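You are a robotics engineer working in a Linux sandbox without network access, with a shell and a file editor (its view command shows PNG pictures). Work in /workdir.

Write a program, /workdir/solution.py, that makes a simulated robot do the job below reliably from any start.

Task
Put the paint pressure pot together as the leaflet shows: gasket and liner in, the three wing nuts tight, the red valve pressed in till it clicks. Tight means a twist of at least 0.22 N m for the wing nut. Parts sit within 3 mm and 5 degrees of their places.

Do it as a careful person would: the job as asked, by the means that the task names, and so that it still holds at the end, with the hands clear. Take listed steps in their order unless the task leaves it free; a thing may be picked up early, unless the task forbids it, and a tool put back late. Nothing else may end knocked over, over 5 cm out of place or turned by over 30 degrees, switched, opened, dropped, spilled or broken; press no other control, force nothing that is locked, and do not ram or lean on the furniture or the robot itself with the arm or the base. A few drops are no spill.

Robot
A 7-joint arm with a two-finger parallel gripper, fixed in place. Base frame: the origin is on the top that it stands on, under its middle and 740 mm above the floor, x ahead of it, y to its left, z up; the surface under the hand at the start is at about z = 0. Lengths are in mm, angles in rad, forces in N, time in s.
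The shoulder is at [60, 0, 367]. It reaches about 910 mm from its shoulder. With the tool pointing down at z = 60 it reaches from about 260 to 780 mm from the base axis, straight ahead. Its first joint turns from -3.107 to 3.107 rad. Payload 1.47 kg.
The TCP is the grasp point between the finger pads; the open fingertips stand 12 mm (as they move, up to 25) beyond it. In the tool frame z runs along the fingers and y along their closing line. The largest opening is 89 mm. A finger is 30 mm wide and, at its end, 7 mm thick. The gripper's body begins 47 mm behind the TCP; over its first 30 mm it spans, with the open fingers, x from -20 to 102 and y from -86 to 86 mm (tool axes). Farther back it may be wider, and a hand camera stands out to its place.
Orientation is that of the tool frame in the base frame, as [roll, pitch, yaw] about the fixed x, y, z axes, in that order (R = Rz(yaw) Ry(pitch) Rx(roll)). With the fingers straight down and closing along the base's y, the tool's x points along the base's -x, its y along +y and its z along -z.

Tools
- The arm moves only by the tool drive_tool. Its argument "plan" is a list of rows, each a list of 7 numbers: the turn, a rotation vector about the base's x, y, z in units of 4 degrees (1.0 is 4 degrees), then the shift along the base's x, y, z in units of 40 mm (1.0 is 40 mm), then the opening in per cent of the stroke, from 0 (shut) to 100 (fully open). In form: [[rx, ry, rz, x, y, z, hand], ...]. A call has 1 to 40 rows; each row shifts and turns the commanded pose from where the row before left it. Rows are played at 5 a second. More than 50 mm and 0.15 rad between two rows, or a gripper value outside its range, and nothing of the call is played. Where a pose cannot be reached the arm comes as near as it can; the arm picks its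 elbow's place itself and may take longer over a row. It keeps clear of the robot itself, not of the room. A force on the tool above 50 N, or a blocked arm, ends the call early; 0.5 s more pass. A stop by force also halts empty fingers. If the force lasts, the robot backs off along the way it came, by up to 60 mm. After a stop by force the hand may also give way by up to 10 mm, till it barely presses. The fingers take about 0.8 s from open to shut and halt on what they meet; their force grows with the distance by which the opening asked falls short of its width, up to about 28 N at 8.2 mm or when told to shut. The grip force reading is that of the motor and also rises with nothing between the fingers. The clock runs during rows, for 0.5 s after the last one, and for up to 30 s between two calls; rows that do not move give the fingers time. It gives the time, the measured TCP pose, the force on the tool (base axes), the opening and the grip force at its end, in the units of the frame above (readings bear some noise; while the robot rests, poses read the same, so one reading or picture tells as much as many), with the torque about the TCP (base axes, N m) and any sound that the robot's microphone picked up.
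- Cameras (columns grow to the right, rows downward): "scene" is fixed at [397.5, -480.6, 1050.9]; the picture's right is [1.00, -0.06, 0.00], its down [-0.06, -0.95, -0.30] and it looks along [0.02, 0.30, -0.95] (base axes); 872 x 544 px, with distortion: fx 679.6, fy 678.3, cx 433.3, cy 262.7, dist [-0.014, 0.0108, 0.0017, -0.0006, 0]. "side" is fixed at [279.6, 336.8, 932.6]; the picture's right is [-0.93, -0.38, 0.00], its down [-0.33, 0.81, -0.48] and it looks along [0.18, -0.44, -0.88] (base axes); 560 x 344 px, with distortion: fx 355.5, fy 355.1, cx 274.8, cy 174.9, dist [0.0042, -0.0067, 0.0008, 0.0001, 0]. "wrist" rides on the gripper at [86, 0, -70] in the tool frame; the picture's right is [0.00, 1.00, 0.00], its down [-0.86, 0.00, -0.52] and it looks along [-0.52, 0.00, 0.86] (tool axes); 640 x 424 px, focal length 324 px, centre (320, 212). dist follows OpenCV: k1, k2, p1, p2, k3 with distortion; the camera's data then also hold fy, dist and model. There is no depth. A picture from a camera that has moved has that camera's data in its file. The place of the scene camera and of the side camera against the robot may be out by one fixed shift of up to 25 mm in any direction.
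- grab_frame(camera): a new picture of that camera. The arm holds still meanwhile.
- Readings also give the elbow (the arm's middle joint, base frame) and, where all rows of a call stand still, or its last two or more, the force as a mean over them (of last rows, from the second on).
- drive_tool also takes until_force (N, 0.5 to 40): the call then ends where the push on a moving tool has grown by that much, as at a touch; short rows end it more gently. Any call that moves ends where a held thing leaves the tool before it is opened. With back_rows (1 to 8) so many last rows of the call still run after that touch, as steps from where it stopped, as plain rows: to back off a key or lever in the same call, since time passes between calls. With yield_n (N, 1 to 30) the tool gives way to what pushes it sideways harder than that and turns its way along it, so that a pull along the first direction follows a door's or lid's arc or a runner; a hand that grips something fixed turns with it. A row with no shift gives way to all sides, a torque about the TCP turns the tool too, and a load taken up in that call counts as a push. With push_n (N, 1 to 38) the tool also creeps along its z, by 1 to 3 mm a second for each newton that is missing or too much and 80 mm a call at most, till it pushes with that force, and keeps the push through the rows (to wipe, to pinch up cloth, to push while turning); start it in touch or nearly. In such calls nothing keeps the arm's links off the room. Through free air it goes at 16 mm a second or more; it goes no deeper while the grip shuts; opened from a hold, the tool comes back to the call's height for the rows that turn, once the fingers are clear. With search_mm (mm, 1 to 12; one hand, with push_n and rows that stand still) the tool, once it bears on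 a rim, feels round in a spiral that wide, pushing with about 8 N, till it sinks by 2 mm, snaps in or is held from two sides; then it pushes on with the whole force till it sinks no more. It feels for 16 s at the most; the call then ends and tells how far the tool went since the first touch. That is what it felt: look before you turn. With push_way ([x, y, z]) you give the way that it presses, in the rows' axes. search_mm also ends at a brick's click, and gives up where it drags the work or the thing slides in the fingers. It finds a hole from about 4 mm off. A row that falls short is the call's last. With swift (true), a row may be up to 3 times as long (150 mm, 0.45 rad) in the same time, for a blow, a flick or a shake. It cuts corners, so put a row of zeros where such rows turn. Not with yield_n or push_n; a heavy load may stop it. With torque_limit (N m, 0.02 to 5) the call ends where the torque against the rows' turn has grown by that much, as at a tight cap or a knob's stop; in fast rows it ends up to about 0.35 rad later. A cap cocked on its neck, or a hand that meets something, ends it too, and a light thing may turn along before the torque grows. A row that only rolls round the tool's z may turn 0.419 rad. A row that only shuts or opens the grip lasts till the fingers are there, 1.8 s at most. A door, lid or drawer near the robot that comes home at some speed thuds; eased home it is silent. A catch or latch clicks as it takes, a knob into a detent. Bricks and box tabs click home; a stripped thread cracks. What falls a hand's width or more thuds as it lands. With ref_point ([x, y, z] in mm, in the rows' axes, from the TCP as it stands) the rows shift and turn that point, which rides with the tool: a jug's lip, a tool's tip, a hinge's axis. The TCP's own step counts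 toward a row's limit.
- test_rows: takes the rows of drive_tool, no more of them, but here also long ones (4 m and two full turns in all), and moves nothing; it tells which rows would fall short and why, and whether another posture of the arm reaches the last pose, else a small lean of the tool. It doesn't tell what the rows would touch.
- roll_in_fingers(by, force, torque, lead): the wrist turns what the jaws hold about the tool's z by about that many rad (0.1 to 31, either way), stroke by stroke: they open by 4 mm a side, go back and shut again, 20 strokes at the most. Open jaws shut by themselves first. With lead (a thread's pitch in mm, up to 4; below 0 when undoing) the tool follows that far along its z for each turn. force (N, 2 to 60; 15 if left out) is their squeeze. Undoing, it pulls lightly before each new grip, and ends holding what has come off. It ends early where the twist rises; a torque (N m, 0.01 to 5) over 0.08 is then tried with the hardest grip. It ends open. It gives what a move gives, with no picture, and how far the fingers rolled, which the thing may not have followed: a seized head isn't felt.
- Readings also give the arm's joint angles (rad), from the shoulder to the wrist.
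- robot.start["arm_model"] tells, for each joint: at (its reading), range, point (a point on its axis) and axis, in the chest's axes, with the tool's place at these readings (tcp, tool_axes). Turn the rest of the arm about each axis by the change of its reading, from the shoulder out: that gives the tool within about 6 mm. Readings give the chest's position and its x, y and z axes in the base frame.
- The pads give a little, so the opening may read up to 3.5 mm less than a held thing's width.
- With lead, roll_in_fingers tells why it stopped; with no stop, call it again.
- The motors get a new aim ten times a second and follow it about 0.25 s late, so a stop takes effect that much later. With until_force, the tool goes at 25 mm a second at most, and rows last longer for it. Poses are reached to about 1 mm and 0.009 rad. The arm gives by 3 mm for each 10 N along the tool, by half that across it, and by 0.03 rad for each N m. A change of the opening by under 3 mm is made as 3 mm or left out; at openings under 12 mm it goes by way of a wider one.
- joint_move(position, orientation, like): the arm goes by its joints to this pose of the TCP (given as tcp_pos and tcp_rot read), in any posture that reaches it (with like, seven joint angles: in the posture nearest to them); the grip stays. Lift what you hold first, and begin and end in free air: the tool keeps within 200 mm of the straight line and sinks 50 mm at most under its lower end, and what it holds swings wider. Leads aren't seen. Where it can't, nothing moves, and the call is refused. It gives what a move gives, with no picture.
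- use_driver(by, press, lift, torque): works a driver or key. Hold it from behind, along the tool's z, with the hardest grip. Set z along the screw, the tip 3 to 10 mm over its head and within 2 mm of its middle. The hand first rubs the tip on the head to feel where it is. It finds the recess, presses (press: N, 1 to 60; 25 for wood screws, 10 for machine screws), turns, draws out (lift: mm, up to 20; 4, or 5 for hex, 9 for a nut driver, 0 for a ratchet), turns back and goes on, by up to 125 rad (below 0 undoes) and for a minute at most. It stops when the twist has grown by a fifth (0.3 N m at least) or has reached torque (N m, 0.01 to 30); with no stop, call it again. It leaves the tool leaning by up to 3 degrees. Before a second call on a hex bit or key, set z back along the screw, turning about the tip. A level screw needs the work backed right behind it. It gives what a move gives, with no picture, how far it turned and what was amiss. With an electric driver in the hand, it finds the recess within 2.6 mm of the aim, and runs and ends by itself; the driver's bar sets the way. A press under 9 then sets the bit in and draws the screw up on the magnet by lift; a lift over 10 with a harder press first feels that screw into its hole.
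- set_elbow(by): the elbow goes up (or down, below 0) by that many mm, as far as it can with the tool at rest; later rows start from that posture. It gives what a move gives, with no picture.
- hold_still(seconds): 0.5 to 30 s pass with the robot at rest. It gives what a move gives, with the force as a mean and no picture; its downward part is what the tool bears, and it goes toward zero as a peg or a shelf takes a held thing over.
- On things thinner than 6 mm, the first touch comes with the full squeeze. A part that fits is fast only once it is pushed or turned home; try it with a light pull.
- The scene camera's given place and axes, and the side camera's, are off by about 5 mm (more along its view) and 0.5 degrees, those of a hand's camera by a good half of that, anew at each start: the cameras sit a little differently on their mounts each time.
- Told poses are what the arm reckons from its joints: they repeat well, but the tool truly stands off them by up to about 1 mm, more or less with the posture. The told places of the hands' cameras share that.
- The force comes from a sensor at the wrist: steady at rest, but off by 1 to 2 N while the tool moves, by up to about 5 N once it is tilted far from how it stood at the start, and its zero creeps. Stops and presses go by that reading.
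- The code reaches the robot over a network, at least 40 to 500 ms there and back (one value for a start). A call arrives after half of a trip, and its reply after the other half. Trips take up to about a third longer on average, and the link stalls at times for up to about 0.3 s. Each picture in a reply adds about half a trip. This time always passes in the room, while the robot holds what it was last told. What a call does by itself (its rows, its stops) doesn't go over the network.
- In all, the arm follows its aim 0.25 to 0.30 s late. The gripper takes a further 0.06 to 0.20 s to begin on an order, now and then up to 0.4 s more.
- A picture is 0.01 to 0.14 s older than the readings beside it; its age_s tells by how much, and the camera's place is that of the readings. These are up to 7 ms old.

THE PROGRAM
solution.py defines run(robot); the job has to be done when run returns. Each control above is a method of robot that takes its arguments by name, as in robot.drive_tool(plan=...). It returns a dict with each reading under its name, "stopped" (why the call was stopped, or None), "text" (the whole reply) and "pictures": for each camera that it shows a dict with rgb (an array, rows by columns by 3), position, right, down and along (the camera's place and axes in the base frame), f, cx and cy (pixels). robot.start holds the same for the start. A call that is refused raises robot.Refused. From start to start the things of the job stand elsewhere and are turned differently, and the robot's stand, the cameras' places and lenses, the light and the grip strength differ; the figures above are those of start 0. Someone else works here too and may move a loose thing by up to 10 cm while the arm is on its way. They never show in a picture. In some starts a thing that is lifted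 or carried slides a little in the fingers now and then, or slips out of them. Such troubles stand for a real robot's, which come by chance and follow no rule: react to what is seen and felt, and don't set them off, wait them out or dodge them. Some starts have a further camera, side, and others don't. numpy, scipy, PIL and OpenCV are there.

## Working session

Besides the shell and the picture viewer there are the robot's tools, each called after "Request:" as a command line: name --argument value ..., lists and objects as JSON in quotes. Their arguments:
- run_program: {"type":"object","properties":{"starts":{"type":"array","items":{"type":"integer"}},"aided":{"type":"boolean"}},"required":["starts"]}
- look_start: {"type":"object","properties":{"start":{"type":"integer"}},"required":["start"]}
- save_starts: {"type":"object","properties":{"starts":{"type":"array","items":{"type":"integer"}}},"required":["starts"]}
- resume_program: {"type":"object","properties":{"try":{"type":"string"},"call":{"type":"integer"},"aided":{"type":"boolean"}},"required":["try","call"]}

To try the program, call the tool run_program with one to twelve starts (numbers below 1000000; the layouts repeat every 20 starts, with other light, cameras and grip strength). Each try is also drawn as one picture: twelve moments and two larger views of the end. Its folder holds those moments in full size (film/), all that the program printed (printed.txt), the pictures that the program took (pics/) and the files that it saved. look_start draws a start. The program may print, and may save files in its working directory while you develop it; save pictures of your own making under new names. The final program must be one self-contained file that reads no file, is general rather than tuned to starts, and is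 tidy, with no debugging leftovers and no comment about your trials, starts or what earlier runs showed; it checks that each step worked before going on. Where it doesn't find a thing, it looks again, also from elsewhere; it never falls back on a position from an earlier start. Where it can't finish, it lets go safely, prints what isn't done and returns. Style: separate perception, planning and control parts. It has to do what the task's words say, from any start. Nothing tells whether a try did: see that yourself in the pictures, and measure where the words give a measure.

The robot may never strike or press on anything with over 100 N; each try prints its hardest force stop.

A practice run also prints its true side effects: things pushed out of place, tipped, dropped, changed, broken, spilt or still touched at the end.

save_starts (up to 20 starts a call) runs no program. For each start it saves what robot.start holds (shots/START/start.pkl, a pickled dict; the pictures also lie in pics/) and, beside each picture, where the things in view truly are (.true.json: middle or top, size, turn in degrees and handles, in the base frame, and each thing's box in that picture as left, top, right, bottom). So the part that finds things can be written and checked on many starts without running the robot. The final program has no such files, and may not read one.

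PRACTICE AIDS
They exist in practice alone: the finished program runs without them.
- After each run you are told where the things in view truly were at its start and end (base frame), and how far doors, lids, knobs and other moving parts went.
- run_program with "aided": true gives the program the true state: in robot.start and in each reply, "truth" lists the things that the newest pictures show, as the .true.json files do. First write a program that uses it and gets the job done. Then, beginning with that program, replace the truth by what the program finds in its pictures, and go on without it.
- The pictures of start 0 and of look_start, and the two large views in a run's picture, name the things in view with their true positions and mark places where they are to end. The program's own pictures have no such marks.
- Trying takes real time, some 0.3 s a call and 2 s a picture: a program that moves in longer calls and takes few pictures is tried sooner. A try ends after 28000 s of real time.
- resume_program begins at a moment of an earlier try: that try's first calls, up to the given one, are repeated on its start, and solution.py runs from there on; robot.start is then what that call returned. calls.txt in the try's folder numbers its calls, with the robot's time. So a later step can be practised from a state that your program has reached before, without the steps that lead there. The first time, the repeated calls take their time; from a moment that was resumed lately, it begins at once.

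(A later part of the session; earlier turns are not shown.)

```bash
cd /workdir && cat src/30_plan.py
```

```text
# ======================================================================================
# Planning
# ======================================================================================

DOWN = np.diag([-1.0, 1.0, -1.0])
STAND_OFF, TRAVEL_HEIGHT, UNSEEN_HEIGHT, STEEPEST = 45.0, 150.0, 280.0, 92 * DEG
PUSH_LENGTH, WORTH_TRYING = 60.0, 0.1
HEADROOM, OPEN_ABOVE = 700.0, 370.0  # shelves may hang this low, except within that radius of the shoulder
MAST, MAST_RADIUS = (-108, 165), 32.0
TIDY_POSTURES = np.array([[-2, -1, -1.2, 0.1, -2.87, -1.3, -2.87], [2, 1.9, 1.2, 3.1, 2.87, 2.9, 2.87]])
RISES, SLANTS = (0, 40, 90, 150, 220), (EZ, EZ + EX, EZ - EX, EZ + EY, EZ - EY)  # x is toward the robot
LONGEST_LEG = np.array([1.0, 1.5, 1.5, 1.5, 2, 2, 7])


def either_way(sizes):
    return sorted({sign * size for size in sizes for sign in (1, -1)})


def lean_of(tools):
    return np.pi - tilt(tools)


def leaning(leans, spacing, roll_step):
    """Rotations of the tool that lean it by these degrees to all sides, each with all rolls."""
    return np.array([rot(heading(2 * np.pi * share) * lean * DEG) @ rot(EZ * roll * DEG) @ DOWN
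                     for lean in leans for share in fractions(lean, spacing) for roll in range(0, 360, roll_step)])


def backed(tools, distance):
    return tools @ pose(np.multiply.outer(distance, -EZ))


def awkwardness(joints):
    """A cost for postures with the elbow out or folded up, the wrist flipped or straight, or the hand rolled far."""
    _, _, swivel, fold, turn, bend, roll = joints.T
    return (0.05 * swivel ** 2 + 0.01 * turn ** 4 + 0.002 * roll ** 4 + np.interp(fold, (2.95, 3.1), (0, 0.6))
            + np.interp(bend, (-1, -0.3, 0, 0.3), (0.3, 0.1, 0.4, 0)))


@dataclass(frozen=True)
class Handle:
    """A feature of a part on which the fingers can close."""
    width: float
    points: tuple  # points of the part that may come between the pads, the best first
    depths: tuple  # how far the fingertips reach past the places that they press, the best first
    leans: range  # degrees by which the fingers may lean about their closing line
    asides: tuple = (0,)  # how far the point may lie from the middle of the pads, either way
    bearings: tuple = ()  # degrees of the closing line about the axis; any, if none are given
    axis: tuple = (0, 0, 1)
    tips: tuple = (0, 0, 0)  # from the point to either of two tips, if it is those that the pads press
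    ring: float = 0.0  # the radius of a ring that is taken by its wall
    squeeze: float = 0.0  # the opening to ask for while holding
    cost: float = 0.0

    def grasps(self, up):
        """Tool poses in the part's frame, and their costs; `up` is the vertical in that frame."""
        bearings = np.array(self.bearings or np.arctan2(up[1], up[0]) / DEG + np.arange(0, 360, 15)) * DEG
        rotations = np.array([rot(np.multiply(self.axis, bearing)) @ rot(EY * lean * DEG) @ DOWN
                              for bearing in bearings for lean in either_way(self.leans)])
        across, _, along = np.abs(self.tips @ rotations).T
        frames, costs = [], []
        for (i, point), (j, depth), aside, wall in itertools.product(
                enumerate(self.points), enumerate(self.depths), either_way(self.asides), either_way([self.ring])):
            tools = backed(pose(point - rotations @ (aside, wall, 0), rotations), fingertip(self.width) - depth - along)
            on_pads = across + abs(aside) < FINGER_WIDTH / 2 - 2
            frames.append(tools[on_pads])
            costs.append(self.cost + 0.3 * i + 0.4 * j + 0.02 * abs(aside) + 0.06 * np.hypot(across, along)[on_pads])
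        return np.vstack(frames), np.concatenate(costs)

    def fits(self, opening):
        """Whether fingers that have halted at this opening may be holding the handle."""
        return max(self.width - 4.5, self.width / 3) < opening < self.width + 4

    @property
    def wide(self):
        return self.width + 18

    @property
    def loose(self):
        return self.width + 9


@dataclass(frozen=True)
class Part:
    """How a part is taken and where it goes; heights are counted from its seat."""
    model: Model
    handles: tuple
    seat: float  # the height of its seat in the pot's frame
    stages: tuple  # the heights at which it is lined up on its way in
    drop: float  # from this height it may be left to sink home
    keyed: float = 0.0  # the period of the turns at which it fits; any turn, if 0
    rests: tuple = (0,)  # degrees of tilt at which it can be set down on the mat
    play: float = 3.5  # how far aside of its seat it may seem to be when it sits at the right height

    def sits(self, thing, seat):
        offset = thing.middle - apply(seat, self.model.middle)
        return (norm(offset[:2]) < self.play and abs(offset[2]) < 2.5
                and gap(aligned(seat, thing.pose, self.keyed), thing.pose)[1] * self.model.radius < 3)


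GASKET_PART = Part(GASKET, seat=92, stages=(90, 22), drop=13, play=2.2, handles=(
    Handle(17.5, ((0, 0, 2.2),), (7, 4, 2, 1), range(0, 31, 10), (0, 11), ring=39.3),))
LINER_PART = Part(LINER, seat=18, stages=(135, 90), drop=16, rests=(0, 90), handles=(
    Handle(58, ((0, 0, 83), (0, 0, 50), (0, 0, 12)), (10, 5), range(0, 166, 15), squeeze=51),))
LID_PART = Part(LID, seat=97, stages=(120, 48), drop=2, keyed=LID.period, rests=(56.5,), handles=(
    Handle(26, ((0, 0, 41),), (14, 9, 5), range(0, 91, 10), (0, 6)),
    Handle(7, ((0, 0, -25), (0, 0, -40)), (12, 7), range(60, 151, 10), cost=1.5),
    Handle(21, tuple(apply(stud, (0, 0, 11)) for stud in STUDS), (9, 5), range(0, 181, 20), cost=2)))
NUT_HUB = Handle(18, ((0, 0, 7),), (4.5, 2, 0, -2), range(0, 61, 10), (0, 8), (0, 180, -15, 15, 165, 195))
NUT_TIPS = Handle(36.6, ((0, 0, 15.5),), (7.5, 5.5, 4, 3, 2, 1.2), range(0, 131, 10), (0, 4, 6.5, 9, 11, 13),
                  tuple(either_way(range(68, 113, 11))), tips=(18.2, 0, 0), cost=1)
NUT_PART = Part(NUT, seat=126.5, stages=(24,), drop=3, rests=(0, 25), handles=(
    NUT_HUB,
    Handle(3.5, ((0, 0, 18), (14, 0, 17), (-14, 0, 17)), (4, 2.5), range(0, 61, 10), (0, 8), (0, 180), cost=1.4),
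    NUT_TIPS,
    Handle(21.8, ((0, 0, 10.9),), (7.5, 4), range(0, 181, 15), (0, 9), (90, 270), axis=(1, 0, 0), cost=4)))
VALVE_PART = Part(VALVE, seat=137, stages=(25,), drop=3, rests=(88,), handles=(
    Handle(19.6, ((0, 0, 30), (0, 0, 17)), (9, 6, 3), range(0, 151, 10), (0, 8)),
    Handle(39.8, ((0, 0, 19.9),), (7, 4), range(0, 181, 15), (0, 9), (90, 270), axis=(1, 0, 0), cost=4)))


class Arm:
    """The arm's kinematics, for many postures at once."""

    def __init__(self, start):
        model, chest = start["arm_model"], pose(start["chest position"], np.transpose(start["chest axes"]))
        self.at = np.array(model["at"])
        self.range = np.clip(np.transpose(model["range"]) + [[0.08], [-0.08]], *TIDY_POSTURES)
        self.points, self.axes = apply(chest, model["point"]), unit(model["axis"]) @ chest[:3, :3].T
        self.tool = chest @ pose(model["tcp"], np.transpose(model["tool_axes"]))
        self.shoulder, elbow, wrist = self.points[[1, 3, 5]]
        self.stretch = 0.975 * (norm(elbow - self.shoulder) + norm(wrist - elbow))

    def forward(self, joints):
        """The tool's poses, and a point on each joint's axis and its direction."""
        frames, points, axes = pose(), [], []
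        for point, axis, angles in zip(self.points, self.axes, (joints - self.at).T):
            rotations = Rotation.from_rotvec(np.outer(angles, axis)).as_matrix()
            frames = frames @ pose(point - rotations @ point, rotations)
            points.append(frames[:, :3] @ np.r_[point, 1])
            axes.append(frames[:, :3, :3] @ axis)
        return frames @ self.tool, np.stack(points, 1), np.stack(axes, 1)

    def solve(self, tools):
        """Joint angles for tool poses, with the elbow up and the wrist bent the handier way, and which are reached."""
        joints, costs = np.zeros((len(tools), 7)), np.full(len(tools), np.inf)
        for bend in (1.0, -0.7):
            live = np.flatnonzero(costs > 0.2)
            if len(live):
                found, reached = self.adjust(tools[live], self._guess(tools[live], bend))
                better = reached & (awkwardness(found) < costs[live])
                joints[live[better]], costs[live[better]] = found[better], awkwardness(found[better])
        return joints, costs < np.inf

    def _guess(self, tools, bend):
        x, y, _ = (backed(tools, 200)[:, :3, 3] - self.shoulder).T
        joints = np.tile([0, 0.2, 0, 1.8, 0, bend, 0], (len(tools), 1))
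        joints[:, 0] = np.arctan2(y, x)
        twist = self.forward(joints)[0][:, :3, :3].swapaxes(1, 2) @ tools[:, :3, :3]
        joints[:, 6] = np.arctan2(twist[:, 1, 0] - twist[:, 0, 1], twist[:, 0, 0] + twist[:, 1, 1])
        joints[:, 4] = np.copysign(0.3, joints[:, 6])
        return joints

    def adjust(self, tools, joints):
        """Joint angles for tool poses, near the given ones, and whether each pose is reached."""
        pull = np.array([0, 0, 8e-4, 0, 1e-4, 0, 0])
        for turn in range(24):
            reached, points, axes = self.forward(joints)
            turns = rotvec(tools[:, :3, :3] @ reached[:, :3, :3].swapaxes(1, 2))
            error = np.c_[(tools - reached)[:, :3, 3] / 300, turns]
            jacobian = np.concatenate([np.cross(axes, reached[:, None, :3, 3] - points) / 300, axes], 2)
            excess = joints - np.clip(joints, *self.range)
            damping = np.eye(7) * (pull + 1e-3 + 0.1 * (excess != 0))[:, None]
            slope = jacobian @ error[..., None] - (turn < 20) * (pull * joints + 0.1 * excess)[..., None]
            step = np.linalg.solve(jacobian @ jacobian.swapaxes(1, 2) + damping, slope)[..., 0]
            joints = joints + step / np.maximum(1, np.abs(step).max(1, keepdims=True) / 0.4)
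        bent = norm(points[:, 5] - self.shoulder) < self.stretch
        return joints, (norm(error) < 0.003) & (norm(excess) < 0.05) & bent

    def balls(self, joints, load):
        """Balls that stand for the forearm, the wrist, and a load given in the tool frame."""
        tools, points, _ = self.forward(joints)
        elbow, wrist, flange = points[:, 3], points[:, 5], tools[:, :3] @ (0, 0, -235, 1)
        centres = np.stack([elbow, (elbow + wrist) / 2, (elbow + 3 * wrist) / 4, wrist, flange], 1)
        return np.concatenate([centres, apply(tools, load[:, :3])], 1), np.r_[75, 75, 70, 70, 55, load[:, 3]]


@dataclass
class Transfer:
    """A way to take a part (the tool's pose in its frame, and the shift that lifts it clear) and where to put it."""
    handle: Handle
    grasp: np.ndarray
    lift: np.ndarray
    goal: np.ndarray
    cost: float


class Planner:
    """Chooses viewpoints, grasps and routes that keep clear of the bench and of the given things."""

    def __init__(self, arm, mat, things, shunned=()):
        self.arm, self.mat, self.things, self.shunned = arm, mat, things, shunned
        self.planes = np.array([[0, 0, 1, -UNSEEN_HEIGHT if mat is None else 1]])
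        if mat is not None:
            swept = [arm.shoulder + (610 if a <= 90 else 450) * heading(a * DEG) for a in range(-90, 270, 30)]
            outline = cv2.approxPolyDP(cv2.convexHull(np.vstack([mat, swept])[:, :2].astype(np.int32)), 15, True)
            self.planes = np.vstack([self.planes, -np.insert(ConvexHull(outline[:, 0]).equations, 2, 0, axis=1)])

    def _rooms(self, centres, radii):
        """The clearance of each ball, from one obstacle after another."""
        for plane in self.planes:
            yield centres @ plane[:3] + plane[3] - radii
        yield norm(centres[..., :2] - MAST) - MAST_RADIUS - radii
        if self.mat is not None:
            out = norm(centres[..., :2] - self.arm.shoulder[:2])
            yield np.maximum(HEADROOM - centres[..., 2], OPEN_ABOVE - out) - radii
        for thing in self.things:
            near = norm(centres - thing.middle) < thing.model.radius + radii + 32
            if near.any():
                room = np.full(near.shape, np.inf)
                room[near] = thing.distance(centres[near])
                yield room - radii

    def _room(self, centres, radii):
        return functools.reduce(np.minimum, self._rooms(centres, radii))

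    def _ascent(self, tool, joints, lift, slant):
        """Postures that raise a tool by so much, drawing it in or out where it would else leave the arm's reach."""
        inward, postures = unit((self.arm.shoulder - tool[:3, 3]) * [1, 1, 0]), [joints]
        ways = (slant + np.outer((0, 0.2, -0.3, 0.5, 1), EX)) @ [inward, np.cross(EZ, inward), EZ]
        for height in np.linspace(0, lift, int(np.ceil((lift - 15) / 130)) + 1)[1:]:
            raised, reached = self.arm.adjust(shifted(tool, height * ways), np.tile(postures[-1], (len(ways), 1)))
            postures += list(raised[reached][:1])
        return postures

    def _crossing(self, first, last, depth=3):
        """Postures to pass between two others, where the tool would else swing far up, down or out."""
        joints = np.array([first, last, (first + last) / 2])
        tools = self.arm.forward(joints)[0]
        places = tools[:, :3, 3] - self.arm.shoulder
        out, up = (0.5, 0.5, -1) @ np.c_[norm(places[:, :2]), places[:, 2]]
        if depth and np.hypot(out, up) > 50:
            tool = shifted(tools[2:], out * unit(places[2] * [1, 1, 0]) + up * EZ)
            (middle,), (reached,) = self.arm.adjust(tool, joints[2:])
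            if reached:
                return [*self._crossing(first, middle, depth - 1), middle, *self._crossing(middle, last, depth - 1)]
        return []

    def route(self, joints, target, load, least_rise):
        """Legs that lead to the target, high enough to keep the load clear: tool poses, and the last one's joints."""
        ends = np.array([self.arm.forward(joints[None])[0][0], target])
        last, reached = self.arm.solve(ends[1:])
        lowest = (apply(ends, load[:, :3])[..., 2] - load[:, 3]).min(1)
        base = max(lowest.min(), TRAVEL_HEIGHT if norm((ends[0] - ends[1])[:2, 3]) > 90 else 0) + least_rise
        options, pairs = [(0, [])], sorted(itertools.product(SLANTS, repeat=2), key=np.count_nonzero)
        for slants, rise in itertools.product(pairs, RISES) if reached[0] else ():
            up, down = map(self._ascent, ends, (joints, last[0]), np.maximum(0, base + rise - lowest), slants)
            legs = self._divided([*up, *self._crossing(up[-1], down[-1]), *down[::-1]], LONGEST_LEG)
            legs = self._divided(np.vstack([joints, *legs]), 0.03)
            tools = [self.arm.forward(leg)[0] for leg in legs]
            tools[-1][-1] = target
            options.append((self._leeway(np.vstack([joints, *legs]), load), [*zip(tools, (leg[-1] for leg in legs))]))
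            if max(leeway for leeway, _ in options) > min(0.1, 0.6 / len(options)):
                break
        return max(options, key=lambda option: option[0])[1]

    @staticmethod
    def _divided(corners, step):
        return [np.linspace(a, b, int(np.max(np.abs(b - a) / step)) + 2)[1:] for a, b in zip(corners, corners[1:])]

    def _leeway(self, path, load):
        """How much room a path gains, for each mm from its ends, where it passes closest to something."""
        places = self.arm.forward(path)[0][:, :3, 3]
        gone = norm(places - places[[0, -1], None]) + 0.1
        rooms = (np.minimum(room.min(1), 20) for room in self._rooms(*self.arm.balls(path, load)))
        return min(((room - np.minimum(room[[0, -1], None] - 1, 5)) / gone).max(0)[room < 20].min(initial=1)
                   for room in rooms)

    def _free(self, tools, load):
        """Joint angles for tool poses, and whether each is reached with room to spare."""
        joints, free = self.arm.solve(tools)
        rough = np.vstack([load[::3], load[load[:, 3] > 10]])
        free[free] = self._room(*self.arm.balls(joints[free], rough)).min(1, initial=np.inf) > 20
        return joints, free

    def overview(self, radius, height, bearings):
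        """Tool poses from which the camera looks down on the bench, along an arc round the robot."""
        for bearing in np.array(bearings) * DEG:
            rotation = rot(EZ * (bearing + np.pi / 2)) @ rot(EY * 25 * DEG) @ DOWN
            eyes = grid(radius - np.r_[0, 80, 160], [height]) @ [heading(bearing), EZ]
            tools = pose(self.arm.shoulder * [1, 1, 0] + eyes - rotation @ CAMERA[:3, 3], rotation)
            yield from tools[self._free(tools, hand_balls(STROKE))[1]][:1]

    @staticmethod
    def _aim(load):
        """A line of sight, in the tool frame, that passes the fingers and their load widely."""
        aims = unit([(0, -0.1, 1), (-0.6, -0.3, 1), (0.6, -0.3, 1)]) @ CAMERA[:3, :3].T
        widths = angle_between(aims[:, None], load[:, :3] - CAMERA[:3, 3]).min(1)
        return aims[np.minimum(widths, 15 * DEG).argmax()]

    def viewpoints(self, thing, eyes, joints, load):
        """Tool poses that give the camera a close, clear sight of a thing, each well apart from the eyes before it."""
        rotations = np.tile(leaning((0, 15, 30, 45), 3, 24), (2, 1, 1))
        sights, distance = rotations @ self._aim(load), 160 + 0.9 * thing.model.radius
        farther = np.repeat([0, 90], len(sights) // 2)
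        tools = pose(thing.middle - (distance + farther)[:, None] * sights - rotations @ CAMERA[:3, 3], rotations)
        postures, free = self._free(tools, load)
        rays = thing.middle - sights[:, None] * np.arange(thing.model.radius + 10, distance, 10)[:, None]
        costs = np.where(free, 2 * lean_of(tools) ** 2 + 2 * (sights[:, 2] + 0.8) ** 2 + farther / 120
                         + 3 * awkwardness(postures) + 2 * (self._room(rays, 10).min(1) < 0), np.inf)
        used = [thing.middle - eye for eye in eyes]
        while costs.min() < np.inf:
            likeness = sum(np.clip(1 - angle_between(sights, sight) / (50 * DEG), 0, 1) for sight in used)
            best = np.argmin(costs + 3 * likeness + 0.05 * norm(postures - joints))
            yield tools[best]
            used, joints, costs[best] = [*used, sights[best]], postures[best], np.inf

    def _rate(self, tools, openings, shift, part=None):
        """A cost for working at each tool pose and leaving it by the shift; inf where that is not possible."""
        costs = np.zeros(len(tools))
        for tool in self.shunned:
            costs += 0.6 * np.all(norm((tools - tool)[:, :3].swapaxes(1, 2)) < (0.4, 0.4, 0.1, 15), 1)
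        for opening, back in (*((opening, 0) for opening in openings), (max(openings), 20), (max(openings), STAND_OFF)):
            live, balls = np.flatnonzero(costs < np.inf), hand_balls(opening)
            centres = apply(backed(tools[live], back), balls[:, :3])
            room = self._room(centres, balls[:, 3])
            costs[live] += np.where(room.min(1) > 0, 0.002 * np.exp(-np.abs(room) / 4).sum(1), np.inf)
            if part and len(live):
                room = part.distance(centres.reshape(-1, 3)).reshape(room.shape) - balls[:, 3]
                costs[live[room.min(1) < (0 if opening == max(openings) else -2.4)]] = np.inf
                costs[live] += 0.4 * np.clip(3 - room.min(1), 0, 3) * (opening == max(openings))
        for share in (0.15, 0.4, 1):
            live, balls = np.flatnonzero(costs < np.inf), hand_balls(min(openings))
            room = self._room(apply(shifted(tools[live], share * shift), balls[:, :3]), balls[:, 3])
            costs[live[room.min(1) < 0]] = np.inf
        live, joints = np.flatnonzero(costs < np.inf), None
        for poses in (tools, backed(tools, STAND_OFF), shifted(tools, shift)) if len(live) else ():
            joints, reached = self.arm.solve(poses[live]) if joints is None else self.arm.adjust(poses[live], joints)
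            clear = self._room(*self.arm.balls(joints, np.zeros((0, 4)))).min(1) > 5
            costs[live] += np.where(reached & clear, awkwardness(joints), np.inf)
        return costs

    def _lift(self, thing):
        """The shift that takes a part clear of everything: straight up, unless something hangs over it."""
        ways = [EZ, *(unit(EZ + slope * heading(angle * DEG)) for slope in (0.6, 2) for angle in range(0, 360, 30))]
        lengths, options = np.arange(0, 170, 6), []
        for way in ways:
            room = self._room(thing.hull + lengths[:, None, None] * way, 0).min(1)
            free = max(7, np.argmax(room > 30))
            options.append((min(0, room[:free].min() - min(room[0], 0) + 1.5), lengths[free] * way))
            if not options[-1][0]:
                break
        return max(options, key=lambda option: option[0])[1]

    def _transfers(self, handle, thing, lift, goals, drop, entry, bound):
        """Ever better ways to take a thing by a handle to one of the goal poses, all costing less than the bound."""
        grasps, costs = handle.grasps(thing.pose[2, :3])
        take_leans = lean_of(thing.pose @ grasps)
        ups, kinds = np.unique(goals[:, 2].round(4), axis=0, return_inverse=True)
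        ups, kinds = np.einsum("ni,gij->ngj", ups, backed(grasps, -fingertip(handle.width))), kinds.ravel()
        above_mat = ups[..., 3] + drop > np.abs(ups[..., :2]) @ (FINGER_WIDTH / 2 - 0.5, handle.loose / 2)
        put_leans = np.where(above_mat, np.arccos(np.clip(-ups[..., 2], -1, 1)), np.pi)
        put_costs = put_leans ** 2 + np.clip(1 + 2 * ups[..., :3] @ CAMERA[:3, 2], 0, 2)  # the camera is to look down
        costs = costs + take_leans ** 2 + put_costs.min(0)
        order = np.argsort(costs)
        order, trials = order[np.maximum(take_leans, put_leans.min(0))[order] < STEEPEST], 150
        for batch in np.split(order, range(200, len(order), 200)):
            if not trials or costs[batch].min(initial=np.inf) + WORTH_TRYING >= bound:
                return
            rated = costs[batch] + self._rate(thing.pose @ grasps[batch], (handle.wide, handle.width), lift, thing)
            for cost, i in sorted(zip(rated, batch))[:min(trials, 40)]:
                if cost + WORTH_TRYING >= bound:
                    break
                ends, trials = np.argsort(put_costs[kinds, i], kind="stable")[:48], trials - 1
                totals = cost + put_costs[kinds[ends], i] - put_costs[:, i].min() + self._rate(
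                    shifted(goals[ends], EZ * drop) @ grasps[i], (handle.loose, handle.width), EZ * entry)
                if totals.min() < bound:
                    bound = totals.min()
                    yield Transfer(handle, grasps[i], lift, goals[ends[totals.argmin()]], bound)

    def transfer(self, part, thing, goals, drop, entry):
        """The best way to take a thing to one of the goal poses, from `entry` above it to within `drop`; or None."""
        lift, best, bound = self._lift(thing), None, np.inf
        for handle in part.handles:
            for best in self._transfers(handle, thing, lift, goals, drop, entry, bound) if handle.cost < bound else ():
                bound = best.cost
        return best

    def to_seat(self, part, thing, seat):
        turns = np.arange(0, 2 * np.pi - 0.1, part.keyed or 15 * DEG)
        return self.transfer(part, thing, np.array([seat @ spin(turn) for turn in turns]), part.drop, part.stages[0])

    def _spots(self):
        """Three places on bare mat that are well clear of everything and in easy reach."""
        bare = cKDTree(self.mat).query_ball_point(self.mat, 85, return_length=True) * MAT_CELL ** 2 / (np.pi * 85 ** 2)
        room = np.min([thing.distance(self.mat + 60 * EZ) for thing in self.things], 0)
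        merit = 600 * bare + np.minimum(room, 170) - 0.4 * np.abs(norm((self.mat - self.arm.shoulder)[:, :2]) - 470)
        merit -= 0.1 * min(norm(self.mat - thing.middle) for thing in self.things if thing.model is POT)
        spots = []
        for _ in range(3):
            spots.append(self.mat[merit.argmax()])
            merit = merit - 100 * (norm(self.mat - spots[-1]) < 70)
        return spots

    def _rests(self, part, thing):
        """Sets of poses at which a part can be left on the mat: the most upright first, at last tilted as it is."""
        spots, rolls = self._spots(), np.arange(0, 2 * np.pi - 0.1, part.model.period or 15 * DEG)
        ways = [[rot(EX * lean * DEG) @ rot(EZ * roll) for roll in (rolls if lean else [0])] for lean in part.rests]
        for rotations in (*ways, [thing.pose[:3, :3]]):
            lying = [part.model.resting(rotation) for rotation in rotations]
            yield np.vstack([pose(spot) @ spin(turn * DEG) @ lying for spot in spots for turn in range(0, 360, 30)])

    def to_mat(self, part, thing):
        """A way to move a part to where it can be taken afresh; or None."""
        transfers = (self.transfer(part, thing, goals, 1, STAND_OFF) for goals in self._rests(part, thing))
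        return next(filter(None, transfers), None)

    def rest_for(self, part, thing, handle, held):
        """A pose on the mat at which a part that is held like this can be let go."""
        for goals in self._rests(part, thing):
            goals = goals[np.argsort(lean_of(goals @ inverse(held)), kind="stable")[:150]]
            tools = shifted(goals, 5 * EZ) @ inverse(held)
            costs = lean_of(tools) ** 2 + self._rate(tools, (handle.loose, handle.width), EZ * STAND_OFF)
            if costs.min() < np.inf:
                return goals[costs.argmin()]
        return pose(self._spots()[0]) @ part.model.resting(DOWN @ held[:3, :3])

    def push(self, thing):
        """A tool pose with the shut fingers beside a part, and the shift that slides it into the open; or None."""
        rotations, low, options = leaning(range(0, 61, 15), 3, 20), thing.hull[:, 2].min(), []
        core = thing.hull[thing.hull[:, 2] > low + 3]
        for way in map(heading, np.arange(0, 360, 20) * DEG):
            rooms = self._room(core + np.arange(0, PUSH_LENGTH, 5)[:, None, None] * way, 0).min(1)
            if rooms.min() > min(rooms[0], 0) - 1.5:
                behind = 3 - ((core - thing.middle) @ way).min() + np.abs(way @ rotations) @ (FINGER_WIDTH / 2, 9, 12)
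                heights = low + 3 + np.abs(rotations[:, 2]) @ (FINGER_WIDTH / 2, 7.5, 0)
                tips = thing.middle * [1, 1, 0] - np.outer(behind, way) + np.outer(heights, EZ)
                tools = backed(pose(tips, rotations), fingertip(0))[heights < low + 11]
                room = min(other.distance(thing.middle[None] + PUSH_LENGTH * way + 20 * EZ)[0] for other in self.things)
                costs = (self._rate(tools, (0,), PUSH_LENGTH * way, thing) + lean_of(tools) ** 2
                         + np.abs(tools[:, :3, 0] @ way) - min(room, 70) / 20)
                options.append((costs.min(), tools[costs.argmin()], PUSH_LENGTH * way))
        cost, *push = min(options, key=lambda option: option[0], default=[np.inf])
        return push if cost < np.inf else None

    def _handiest(self, tools, roll):
        joints, reached = self.arm.solve(tools)
        return tools[np.argmin(np.abs(joints[:, 6] - roll) + 9 * ~reached)]

    def over_nut(self, nut):
        """The upright tool pose that has the pads at a nut's hub."""
        upright = aligned(pose(nut.middle - NUT.middle), nut.pose, 0)
        grasp = pose(EZ * (fingertip(18) + 3.5), DOWN)
        return self._handiest(np.array([upright @ spin(turn) @ grasp for turn in (0, np.pi)]), -0.5)

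    def on_valve(self, valve):
        """The upright tool pose that has the shut fingertips on the valve's cap."""
        top = apply(valve.pose, EZ * VALVE.high[2]) + EZ * fingertip(0)
        return self._handiest(pose(top, leaning([0], 1, 15)), 0)
```

```bash
cd /workdir && cat src/25_bench.py; sh dev/brief.sh 040_start156 | head -150
```

```text
def aligned(frame, other, period):
    """A frame turned about its own z, by whole periods or (period 0) freely, to come nearest to another."""
    r = frame[:3, :3].T @ other[:3, :3]
    twist = np.arctan2(r[1, 0] - r[0, 1], r[0, 0] + r[1, 1])
    return frame @ spin(twist - wrap(twist, period) if period else twist)


def see_in_hand(view, model, held):
    """The fit, in the tool frame, of a part that the fingers are thought to hold at that pose.

    One picture tells little about the distance, so a slide downward is taken to be likelier than any other shift.
    """
    finder, expected, closing = Finder([view], []), view.tool @ held, view.tool[:3, 1]
    down = unit(closing * closing[2] - EZ)
    axes = np.array([np.cross(closing, down), closing, down])
    slack, sags = (BY_ITS_WALL, range(-28, 29, 7)) if model is GASKET else (IN_FINGERS, [0])

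    def likelihood(fit):
        slide = np.clip((fit.middle - apply(expected, model.middle)) @ down, 0, 10)
        stray = mismatch(model, fit.pose, shifted(expected, slide * down))
        return fit.support - (0.7 * stray + 0.1 * slide) / model.radius

    fits = [finder.refine(model, shifted(expected, slide * down), 1.5, slack, axes) for slide in np.arange(0, 10, 1.5)]
    if max(map(likelihood, fits)) < SURE:
        pads, turns = EZ * (fingertip(view.opening) - 10), grid(sags, range(-30, 31, 5), [0]) * DEG
        starts = view.tool @ [turned(held, rot(turn), pads) for turn in turns]
        shifts = grid(np.arange(-10, 11), [0], np.arange(-6, 13, 3)) @ axes
        evidence = finder.evidence(model, starts, shifts, 1.5)
        for column in {len(starts) // 2, *np.argsort(-evidence.max(0))[:4]}:
            start = shifted(starts[column], shifts[evidence[:, column].argmax()])
            fits.append(finder.refine(model, start, 2.5, slack, axes))
    fit = finder.refine(model, max(fits, key=likelihood).pose, 1, slack, axes)
    return Thing(model, inverse(view.tool) @ fit.pose, fit.support)


class Bench:
    """What is known of the bench: its bare mat, the fixtures, the pot, the parts on it and the loose ones."""

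    def __init__(self):
        self.mat, self.pot = None, None
        self.fixtures, self.fitted, self.loose = [Thing(ROBOT_FOOT, pose(), 1)], [], []

    def things(self, *left_out):
        everything = (*self.fixtures, self.pot, *self.fitted, *self.loose)
        return [thing for thing in everything if thing and thing.support > POSSIBLE and thing not in left_out]

    def forget(self, thing):
        self.loose = [other for other in self.loose if other is not thing]

    def put_last(self, thing):
        self.loose.sort(key=lambda other: other is thing)

    def map_mat(self, views):
        """Notes the places where most views that show them show bare mat."""
        places = grid(*(np.arange(low, high, MAT_CELL) for low, high in BENCH), [0])
        votes = np.zeros(len(places))
        for view in views:
            pixels, depth = view.project(places)
            seen = view.unhidden(view.cover([]), pixels, depth)
            x, y = np.rint(pixels[seen]).astype(int).T
            votes[seen] += cv2.blur(view.colours[..., MAT].astype(np.float32), (7, 7))[y, x] - 0.5
        bare = (votes > 0).reshape(len(np.unique(places[:, 0])), -1)
        self.mat = places[ndimage.binary_opening(bare, np.ones((5, 5))).ravel()]

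    def seek(self, model, views, region=BENCH, wanted=1, left_out=()):
        """Fits of a model in a region of the bench, the best first: upright if that will do, else at any tilt."""
        finder = Finder(views, self.things(*left_out))
        if not len(model.tilts):
            return finder.find(model, region, peaks=3)
        fits = []
        for tilts in ([0], [0, *model.tilts]):
            if sum(fit.support > SURE for fit in fits) < wanted:
                fits = distinct(fits + finder.find(model, region, LOW_LIFTS, tilts, 12 if model is NUT else 4, wanted))
        return fits

    def note_loose(self, model, views, wanted=1):
        fits = self.seek(model, views, wanted=wanted)
        self.loose += [fit for fit in fits[:wanted + 1] if fit.support > FAINT]

    def strays(self, model, views, point, left_out=()):
        """Fits of a part that has fallen or rolled away from a point, be it onto the pot; the best first."""
        finder, top = Finder(views, self.things(*left_out)), around(self.pot.middle, STUD_CIRCLE + 5)
        fits = self.seek(model, views, around(point, STRAY), left_out=left_out)
        for tilts in ([0], model.tilts) if norm((point - self.pot.middle)[:2]) < POT.radius else ():
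            if not any(fit.support > SURE for fit in fits):
                fits += finder.find(model, top, HIGH_LIFTS, tilts)
        return [fit for fit in distinct(fits) if fit.support > POSSIBLE]

    def note_at_pot(self, model, views):
        self.loose += self.strays(model, views, self.pot.middle)[:2]

    def let_fall(self, thing):
        """Takes a thing to have dropped straight down onto whatever is under it."""
        others, thing.support = self.things(thing), FAINT
        while thing.hull[:, 2].min() > 0 and all(other.distance(thing.hull).min() > -1 for other in others):
            thing.pose = shifted(thing.pose, -2 * EZ)

    def calibrate(self, views):
        """Fits the pot and the camera's error together."""
        finder = Finder(views, [])
        for reach in (8, 3):
            self.pot = finder.refine(POT, self.pot.pose, reach, LEVEL, calibrate=True)

    def _fit_pot(self, views, frame):
        """A fit of the pot that starts from this pose, with all that is on it taken along."""
        moved = [Thing(thing.model, frame @ inverse(self.pot.pose) @ thing.pose) for thing in self.fitted]
        return Finder(views, self.things(self.pot, *self.fitted) + moved).refine(POT, frame, 3, LEVEL)

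    def _turn_pot(self, views, fit):
        """A fit at the same place, with the pot and all that is on it turned as the views show them."""
        finder, pot = Finder(views, self.things(self.pot, *self.fitted)), self.pot
        frames = pose(fit.pose[:3, 3], pot.pose[:3, :3]) @ [spin(angle * DEG) for angle in np.arange(-60, 60, 1.5)]
        evidence = sum(finder.evidence(thing.model, frames @ inverse(pot.pose) @ thing.pose, np.zeros((1, 3)), 2)
                       for thing in (pot, *self.fitted) if thing.model.period)
        return self._fit_pot(views, frames[evidence.argmax()])

    def place_pot(self, views, search=False):
        """Follows the pot, with all that is on it, in new views; False if they do not show it."""
        pot, fit = self.pot, self._fit_pot(views, self.pot.pose)
        if len(views) == 1 and fit.support < Finder(views, self.things(pot)).support(POT, pot.pose) + 0.1:
            fit.pose = pot.pose  # a single view overrules what is known only where it clearly differs
        if search and fit.support < CERTAIN:
            found = self.seek(POT, views, around(fit.middle, 2 * STRAY), left_out=(pot, *self.fitted))
            fit = best_of([fit, *(self._turn_pot(views, other) for other in found[:1])])
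            fit = best_of([fit, self._turn_pot(views, fit)])
        if fit.support > (POSSIBLE if search else LIKELY):
            motion, pot.pose = fit.pose @ inverse(pot.pose), fit.pose
            for thing in self.fitted:
                thing.pose = motion @ thing.pose
        return fit.support > LIKELY

    def place(self, thing, views):
        """Fits a part, and the things beside it, to close views; it is sought farther off if it has gone."""
        for other in self.fixtures[1:] + self.loose:
            if other is not thing and other.distance(thing.middle[None])[0] < thing.model.radius + 40:
                slack = FREE if len(other.model.tilts) else LEVEL
                fit = Finder(views, self.things(other)).refine(other.model, other.pose, 3, slack)
                if fit.support > LIKELY or other in self.loose:
                    other.pose, other.support = fit.pose, fit.support
        model, finder = thing.model, Finder(views, self.things(thing))
        lifts = thing.hull[:, 2].min() + np.array([-6, 0, 6])
        fit = finder.refine(model, thing.pose, 3)
        for tilts in ([0], [0, *model.tilts]):
            if fit.support < CERTAIN:
                fit = best_of([fit, *finder.find(model, around(thing.middle, 1), lifts, tilts)])
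        if fit.support < SURE:
            fit = best_of([fit, *self.strays(model, views, thing.middle, (thing,))])
        fit = finder.polish(fit)
        thing.pose, thing.support = self.grounded(fit), fit.support
        self.loose = [other for other in self.loose
                      if other is thing or other.support > LIKELY or norm(other.middle - thing.middle) > model.radius]

    def grounded(self, fit):
        """The pose of a fit, raised if it seems to be sunk into the mat or the top of a board."""
        low = fit.hull[fit.hull[:, 2].argmin()]
        boards = any(thing.distance(np.array([[*low[:2], BOARD_TOP / 2]]))[0] < -2 for thing in self.fixtures)
        sunk = BOARD_TOP * (boards and low[2] > BOARD_TOP / 2) - low[2]
        return shifted(fit.pose, EZ * np.clip(sunk, 0, 3))

    def still_there(self, thing, view):
        fit = Finder([view], self.things(thing)).refine(thing.model, thing.pose, 1.5, LEVEL)
        return fit.support > POSSIBLE and norm(fit.middle - thing.middle) < 2
[32 46s] survey cam [0.3 1.7 3.2] [0. 0.5 0. ]
 leaflet [601.7 159.6 0. ] T0.0 Y-50 s0.77 
 lid board [ 571.1 -261. -0. ] T0.0 Y-49 s0.92 
 gasket board [263.9 115. -0. ] T0.0 Y-38 s0.78 
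 pot [ 390.6 -127.8 -0.1] T0.0 Y41 s0.84 
 gasket [236.5 80. 17.1] T0.3 Y5 s0.83 
 liner [306. 237.3 5.9] T9.8 Y-3 s0.90 
 lid [ 596.6 -215.4 77.1] T0.2 Y94 s0.83 
 valve [561.5 -80.4 -0.7] T2.1 Y8 s0.80 
 nut [ 543.7 -324.2 5.7] T1.2 Y76 s0.77 
 nut [ 573.4 -365.5 5.8] T0.9 Y111 s0.77 
 nut [392.7 263.3 8.7] T101.2 Y78 s0.44 
 nut [200.8 44.8 16.7] T115.9 Y133 s0.44 
[32 46s] Done: finding the parts.
[38 84s] place 2v gasket [236.8 80.8 17.5] T0.0 Y14 s0.81 | err [0.8 1.8 0.1] T0 Y-38.0
[38 84s] to_seat w18 cost 0.78 lean 20/20 tipz -1.6
[48 103s] see_in_hand d [ 5. 0.3 -0.4] r [-0.4 3.9 -0.1] w15.6 gasket [ 394.9 -127.9 181. ] T4.1 Y41 s0.79 | err [0.7 1.2 0.6] T4 Y-8.0
[50 105s] see_in_hand d [-0. -0.3 -0.2] r [-0.2 0.1 -0.3] w15.6 gasket [ 391. -127.2 181.6] T0.1 Y41 s0.75 | err [1. 0.8 0.2] T0 Y-8.0
[53 110s] see_in_hand d [-0.5 0.2 0.2] r [-0. 0.1 -0. ] w15.6 gasket [ 390. -128. 113.7] T0.3 Y41 s0.67 | err [0. 1. 0.3] T0 Y-8.0
[55 113s] move False left [ 0.1 0. 12.8] F [0.0, 0.1, 0.3]
[62 121s] place 2v gasket [ 391.4 -127.7 92.3] T0.0 Y59 s0.78 | err [ 0.4 1.3 -0.1] T0 Y-7.0
[62 121s] Done: the gasket.
[67 128s] place 2v liner [306.1 237.2 5. ] T9.6 Y-8 s0.93 | err [-0.2 1.2 1.1] T10 Y135.0
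[71 139s] place 4v liner [306.3 237.1 5.1] T9.6 Y-9 s0.90 | err [-0. 1.2 1.1] T10 Y135.0
[71 139s] to_seat w58 cost 0.06 lean 10/0 tipz 73.0
[82 155s] see_in_hand d [-1. -0.1 0.6] r [0.2 0.2 4. ] w57.1 liner [ 390.8 -127. 152.7] T0.3 Y-113 s0.81 | err [0.6 1. 1.4] T0 Y35.0
[85 160s] see_in_hand d [-0.4 -0.3 -0. ] r [-0. -0.1 -0.1] w57.1 liner [ 391. -126.9 108. ] T0.2 Y-113 s0.85 | err [-0.1 1. 0.7] T0 Y35.0
[87 168s] move False left [-0.4 -0.3 8.5] F [-0.9, 0.4, 0.8]
[94 175s] place 2v liner [ 390.7 -127.8 18.5] T0.0 Y-104 s0.92 | err [0.7 1.2 0.2] T0 Y34.0
[94 175s] Done: the liner.
[98 180s] place 2v lid [ 596.8 -216.3 77.9] T0.0 Y94 s0.48 | err [ 12.4 23.5 -10.1] T71 Y-154.0
[102 200s] place 4v lid [ 596.8 -216.3 77.9] T0.0 Y94 s0.27 | err [-21.9 -38.3 23.9] T133 Y-111.0
[112 233s] place 2v lid [ 636.3 -171.1 44. ] T133.2 Y119 s0.72 | err [ 1. 1. -0.1] T133 Y-111.0
[117 245s] place 4v lid [ 636.3 -171.1 43.8] T133.3 Y119 s0.75 | err [ 1. 1. -0.4] T133 Y-111.0
[117 245s] to_seat NONE
[117 245s] to_mat w21 cost 4.13 lean 13/64 tipz 13.5
[127 269s] see_in_hand d [-2.3 0. 1.3] r [1. 0.6 0.6] w20.1 lid [ 314.5 -393.6 82.5] T55.8 Y-59 s0.40 | err [ 3.3 -4.2 0. ] T56 Y160.0
[129 274s] move False left [0.3 0.1 7.7] F [-0.4, -0.2, -2.1]
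[138 287s] place 2v lid [ 311.9 -388.5 39.8] T56.0 Y71 s0.78 | err [1.1 1. 0.7] T56 Y160.0
[143 296s] place 4v lid [ 311.8 -388.5 39.8] T56.0 Y71 s0.76 | err [1. 1. 0.7] T56 Y160.0
[143 296s] to_seat w26 cost 0.76 lean 37/20 tipz 29.9
[156 315s] see_in_hand d [ 0.1 -0.7 0. ] r [ 0.5 0.2 -0.1] w26.0 lid [ 390.8 -127.1 216.7] T0.7 Y161 s0.85 | err [-0.3 0.8 -0.2] T1 Y-79.0
[159 320s] see_in_hand d [ 0.4 -0.5 -0.2] r [0.1 0. 0. ] w26.0 lid [ 390.2 -127.7 144.5] T0.1 Y161 s0.85 | err [ 0. 1.2 -0.5] T0 Y-79.0
[161 326s] move False left [-0.3 -0.1 3.7] F [-0.1, 0.6, -2.1]
[168 335s] place 2v lid [ 390. -128.1 97.2] T0.0 Y161 s0.84 | err [0.8 0.8 0.2] T0 Y-79.0
[168 335s] Done: the lid.
[173 341s] place 2v nut [ 554.6 -461.7 8.4] T0.0 Y118 s0.80 | err [ 0.6 1.3 -0. ] T0 Y118.0
[179 350s] place 4v nut [ 554.6 -462.1 8. ] T0.0 Y117 s0.82 | err [ 0.6 0.9 -0.4] T0 Y118.0
[179 350s] to_seat w18 cost 0.06 lean 0/0 tipz 2.5
[183 358s] move False left [-0.8 -0.1 2.9] F [0.0, -0.3, 1.0]
[184 359s] move False left [-0.1 -0.7 3.3] F [-0.5, 0.0, 1.3]
[184 359s] Trying again: the fingers did not get round the nut.
[186 362s] move True left [-0.3 1.9 -0.6] F [-0.5, 0.2, 0.1]
[191 367s] place 2v nut [ 556.1 -461.9 8.3] T0.0 Y118 s0.79 | err [ 1.1 1.1 -0.1] T0 Y118.0
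[191 367s] to_seat w18 cost 0.06 lean 0/0 tipz 2.5
[194 375s] move False left [ 0.7 -0.1 2.6] F [-1.1, 0.1, 1.0]
[195 376s] move True left [ 0.5 -0.1 2.5] F [-1.1, 0.4, 3.0]
[195 376s] Trying again: the fingers did not get round the nut.
[202 384s] place 2v nut [ 558.8 -461.6 8.3] T0.0 Y119 s0.80 | err [ 0.8 0.4 -0.1] T0 Y119.0
[202 384s] to_seat w18 cost 0.13 lean 10/10 tipz 2.6
[205 391s] move False left [0. 0.1 3.1] F [-0.2, 0.0, 0.5]
[206 392s] move False left [-0.2 0. 3. ] F [-0.6, 0.1, 0.8]
[206 392s] Trying again: the fingers did not get round the nut.
[213 400s] place 2v nut [ 559.7 -461.5 8.2] T0.0 Y119 s0.76 | err [ 0.7 0.5 -0.2] T0 Y119.0
[213 400s] to_seat w18 cost 0.13 lean 10/10 tipz 2.6
[216 407s] move False left [ 0.2 -0.2 2.9] F [0.1, -0.3, 0.8]
[217 408s] move False left [0.2 0. 3. ] F [-0.3, -0.1, 1.2]
[217 408s] Trying again: the fingers did not get round the nut.
[224 417s] place 2v nut [ 563.8 -460.8 8.5] T0.0 Y120 s0.80 | err [0.8 1.2 0.1] T0 Y120.0
[224 417s] to_seat w18 cost 0.21 lean 0/0 tipz 2.5
[227 424s] move False left [ 0.3 -0. 2.5] F [-0.2, 0.2, 1.0]
[228 425s] move False left [ 0.4 -0. 2.5] F [0.3, -0.3, 1.2]
[228 425s] Trying again: the fingers did not get round the nut.
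[235 433s] place 2v nut [ 564.9 -459.9 8.2] T0.0 Y120 s0.78 | err [ 0.9 1.1 -0.2] T0 Y120.0
[235 433s] to_seat w18 cost 0.37 lean 20/20 tipz 2.8
[238 440s] move False left [ 0.2 -0.6 3.8] F [-0.1, -0.3, 0.5]
[239 441s] move False left [ 0. -0.1 3.9] F [-0.5, -0.2, 0.8]
[239 441s] Trying again: the fingers did not get round the nut.
[246 450s] place 2v nut [ 569.7 -458.4 8.7] T0.0 Y121 s0.80 | err [0.7 0.6 0.3] T0 Y121.0
[246 450s] to_seat w18 cost 0.21 lean 0/0 tipz 2.5
[257 468s] see_in_hand d [ 0.5 -0.3 0.8] r [-0.6 -0.4 -2.1] w17.2 nut [353.2 -83.8 149.9] T0.7 Y162 s0.61 | err [0.3 1.2 0.5] T0 Y161.0
[259 472s] move False left [-0.2 -0.2 3.3] F [-0.4, 0.0, 1.0]
[266 480s] place 2v nut [352.9 -83.3 126.4] T0.0 Y166 s0.76 | err [ 0.9 0.7 -0. ] T0 Y166.0
[270 484s] place 2v nut [353. -83.6 126.1] T0.0 Y166 s0.74 | err [ 1. 0.4 -0.3] T0 Y166.0
[290 555s] place 2v nut [352.9 -83. 120.4] T0.0 Y108 s0.71 | err [0.9 1. 1. ] T0 Y108.0
[295 566s] place 2v nut [ 534.4 -405. 8.3] T0.0 Y74 s0.76 | err [ 0.4 1. -0.1] T0 Y-107.0
[299 576s] place 4v nut [ 534.3 -405.1 8.3] T0.0 Y74 s0.80 | err [ 0.3 0.9 -0.1] T0 Y-107.0
[299 576s] to_seat w18 cost 0.10 lean 0/0 tipz 2.5
[309 593s] see_in_hand d [ 0.5 -0.5 0.4] r [-0.6 -0.3 1.6] w17.2 nut [ 372. -181. 150.6] T0.9 Y144 s0.70 | err [0.1 1.1 0.2] T1 Y-36.0
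[311 597s] move False left [-0.3 -0.5 2.2] F [-0.7, 0.2, 1.0]
[318 604s] place 2v nut [ 371.2 -182.2 126.7] T0.0 Y140 s0.75 | err [0.2 0.8 0.3] T0 Y-40.0
[322 610s] place 2v nut [ 371.2 -182. 126.6] T0.0 Y140 s0.76 | err [0.2 1. 0.2] T0 Y-40.0
[343 689s] place 2v nut [ 370.8 -182. 120.1] T0.0 Y138 s0.70 | err [0.8 1. 0.7] T0 Y139.0
[351 702s] place 2v nut [409.7 251.4 -5.8] T9.6 Y161 s0.22 | err [ 55.8 335.7 -125.3] T0 Y108.0
[366 734s] place 2v nut [572.1 46.1 0. ] T0.0 Y124 s0.24 | err [ 220.1 130.1 -119.4] T0 Y108.0
[372 750s] place 2v nut [ 700.5 -382.9 9.1] T88.5 Y-167 s0.77 | err [1.3 0.8 1.4] T90 Y-166.0
[376 760s] place 4v nut [ 700.3 -383. 9. ] T89.3 Y-167 s0.71 | err [1. 0.7 1.1] T90 Y-166.0
[376 760s] to_seat NONE
[376 760s] to_mat w37 cost 4.79 lean 41/41 tipz 26.4
[386 791s] ! joint_move ['heard: thud', 'stopped: the held thing left the tool; the commanded pose is now the measured one']
[386 791s] Trying again: the nut slipped out of the fingers.
[395 804s] place 2v nut [188.3 228.4 17.9] T0.0 Y46 s0.02 | err [-279.7 173.4 21.5] T125 Y17.0
[408 830s] place 2v nut [465.3 64.9 14.4] T123.0 Y18 s0.69 | err [0.1 0.6 0.1] T125 Y17.0
[412 840s] place 4v nut [465.3 65.1 14.5] T123.4 Y17 s0.73 | err [0.2 0.9 0.1] T125 Y17.0
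[412 840s] to_seat w37 cost 5.66 lean 33/90 tipz 6.5
[423 859s] REFUSED joint_move it found no way there; nothing moved
[429 884s] see_in_hand d [0.5 0.6 0.3] r [-0. -0.4 -0.3] w36.7 nut [ 447.5 -115.7 150.1] T0.4 Y-169 s0.74 | err [ 0.5 0.4 -0.3] T1 Y-170.0
[431 888s] move False left [ 0.1 -0.7 9.8] F [-0.4, -0.5, -0.5]
[433 893s] move False left [ 0.7 -0.4 2.8] F [1.7, -1.5, 0.2]
[441 903s] place 2v nut [ 447.5 -116.9 126.8] T0.0 Y-169 s0.71 | err [0.5 0.1 0.4] T0 Y-169.0
[445 909s] place 2v nut [ 447.5 -116.2 126.5] T0.0 Y-169 s0.73 | err [0.5 0.8 0.1] T0 Y-169.0
[466 985s] place 2v nut [ 447.4 -116.1 119.8] T0.0 Y38 s0.70 | err [0.4 0.9 0.4] T0 Y38.0
[470 992s] place 2v nut [352.8 -82.9 120.3] T0.0 Y108 s0.74 | err [0.8 1.1 0.9] T0 Y108.0
[500 1050s] tighten (-0.03:0.02) (0.18:0.03) (-0.49:0.02) (0.97:0.02) 1.85:0.02 -1.19:0.02 1.78:0.05 -1.26:0.01 1.31!-0.10 1.33:0.26 1.36:0.24 1.40:0.
[505 1057s] place 2v nut [ 371.3 -181.5 119.9] T0.0 Y139 s0.75 | err [0.3 0.5 0.5] T0 Y139.0
[533 1101s] tighten (0.18:0.03) 1.87:0.10 -1.28:0.02 0.37!-0.09 0.39:0.20 0.43:0.26 0.46:0.28 0.49:0.23 0.53:0.13 0.56:0.26 0.60:0.31 0.64:0.24 0.67:0
[538 1108s] place 2v nut [ 447.3 -115.8 120.1] T0.0 Y38 s0.69 | err [0.3 1.2 0.7] T0 Y38.0
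[565 1150s] tighten (-0.96:0.03) 1.82:0.07 -1.27:0.02 0.00!-0.15 0.02:0.24 0.06:0.26 0.09:0.18 0.13:0.22 0.16:0.20 0.19:0.26 0.23:0.29 0.26:0.29 0.30:
[570 1155s] place 2v nut [352.3 -82.2 118.6] T0.0 Y89 s0.75 | err [0.3 0.8 0.2] T0 Y89.0
[579 1170s] tighten (-1.81:0.03) -1.44!-0.01 -1.43:0.46 -1.40:0.84
[584 1177s] place 2v nut [ 370.9 -181.3 119.1] T0.0 Y121 s0.71 | err [-0.1 0.7 0.7] T0 Y-60.0
[599 1198s] tighten (0.51:0.02) 0.92!-0.20 0.94:0.28 0.98:0.22 1.01:0.29 1.04:0.29 1.08:0.25 1.11:0.28 1.14:0.36 1.18:0.38
[604 1203s] place 2v nut [ 447.2 -115.4 118.9] T0.0 Y159 s0.68 | err [0.2 1.6 0.5] T0 Y158.0
[614 1219s] tighten (0.09:0.01) 0.50!-0.14 0.52:0.32 0.55:0.36 0.58:0.44
[619 1224s] place 2v nut [352.6 -81.8 119.1] T0.0 Y88 s0.75 | err [0.6 1.2 0.7] T0 Y88.0
[627 1238s] tighten (-1.80:0.01) -1.43!-0.01 -1.41:0.56
[632 1245s] place 2v nut [ 371.2 -181.2 119.1] T0.0 Y105 s0.70 | err [0.2 0.8 0.7] T0 Y-75.0
[642 1262s] tighten (0.77:0.03) 1.18!-0.10 1.20:0.34 1.23:0.38 1.26:0.38
[647 1270s] place 2v nut [ 447.4 -115.5 119.1] T0.0 Y154 s0.73 | err [0.4 1.5 0.7] T0 Y153.0
[657 1285s] tighten (0.18:0.02) 0.58!-0.18 0.60:0.25 0.63:0.39 0.67:0.46
[657 1285s] Done: the nuts.
[663 1291s] place 2v valve [561.1 -81.9 0.3] T0.0 Y16 s0.75 | err [0.1 1.1 0.3] T0 Y135.0
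[663 1291s] to_seat w20 cost 0.01 lean 0/0 tipz 21.0
[673 1305s] see_in_hand d [-0.4 -0.2 -0.3] r [-1.3 -1.1 0.9] w20.1 valve [ 390.4 -126.4 162.3] T1.8 Y10 s0.79 | err [-0.1 1. 0.3] T2 Y130.0
[675 1310s] move False left [-0.3 0.6 11.9] F [-0.5, -0.3, 0.0]
[677 1314s] move False left [-0.4 -0.8 8.7] F [-1.3, -0.9, 0.0]
[684 1321s] place 2v valve [ 389.6 -126.8 137.6] T0.0 Y10 s0.75 | err [0.6 1.2 0.6] T0 Y134.0
[687 1329s] move False left [-0.1 0.5 3.7] F [-0.8, -0.2, 1.3]
[692 1333s] ! drive_tool ['heard: snap']
[694 1335s] Done: the valve.
[697 1341s] end
```

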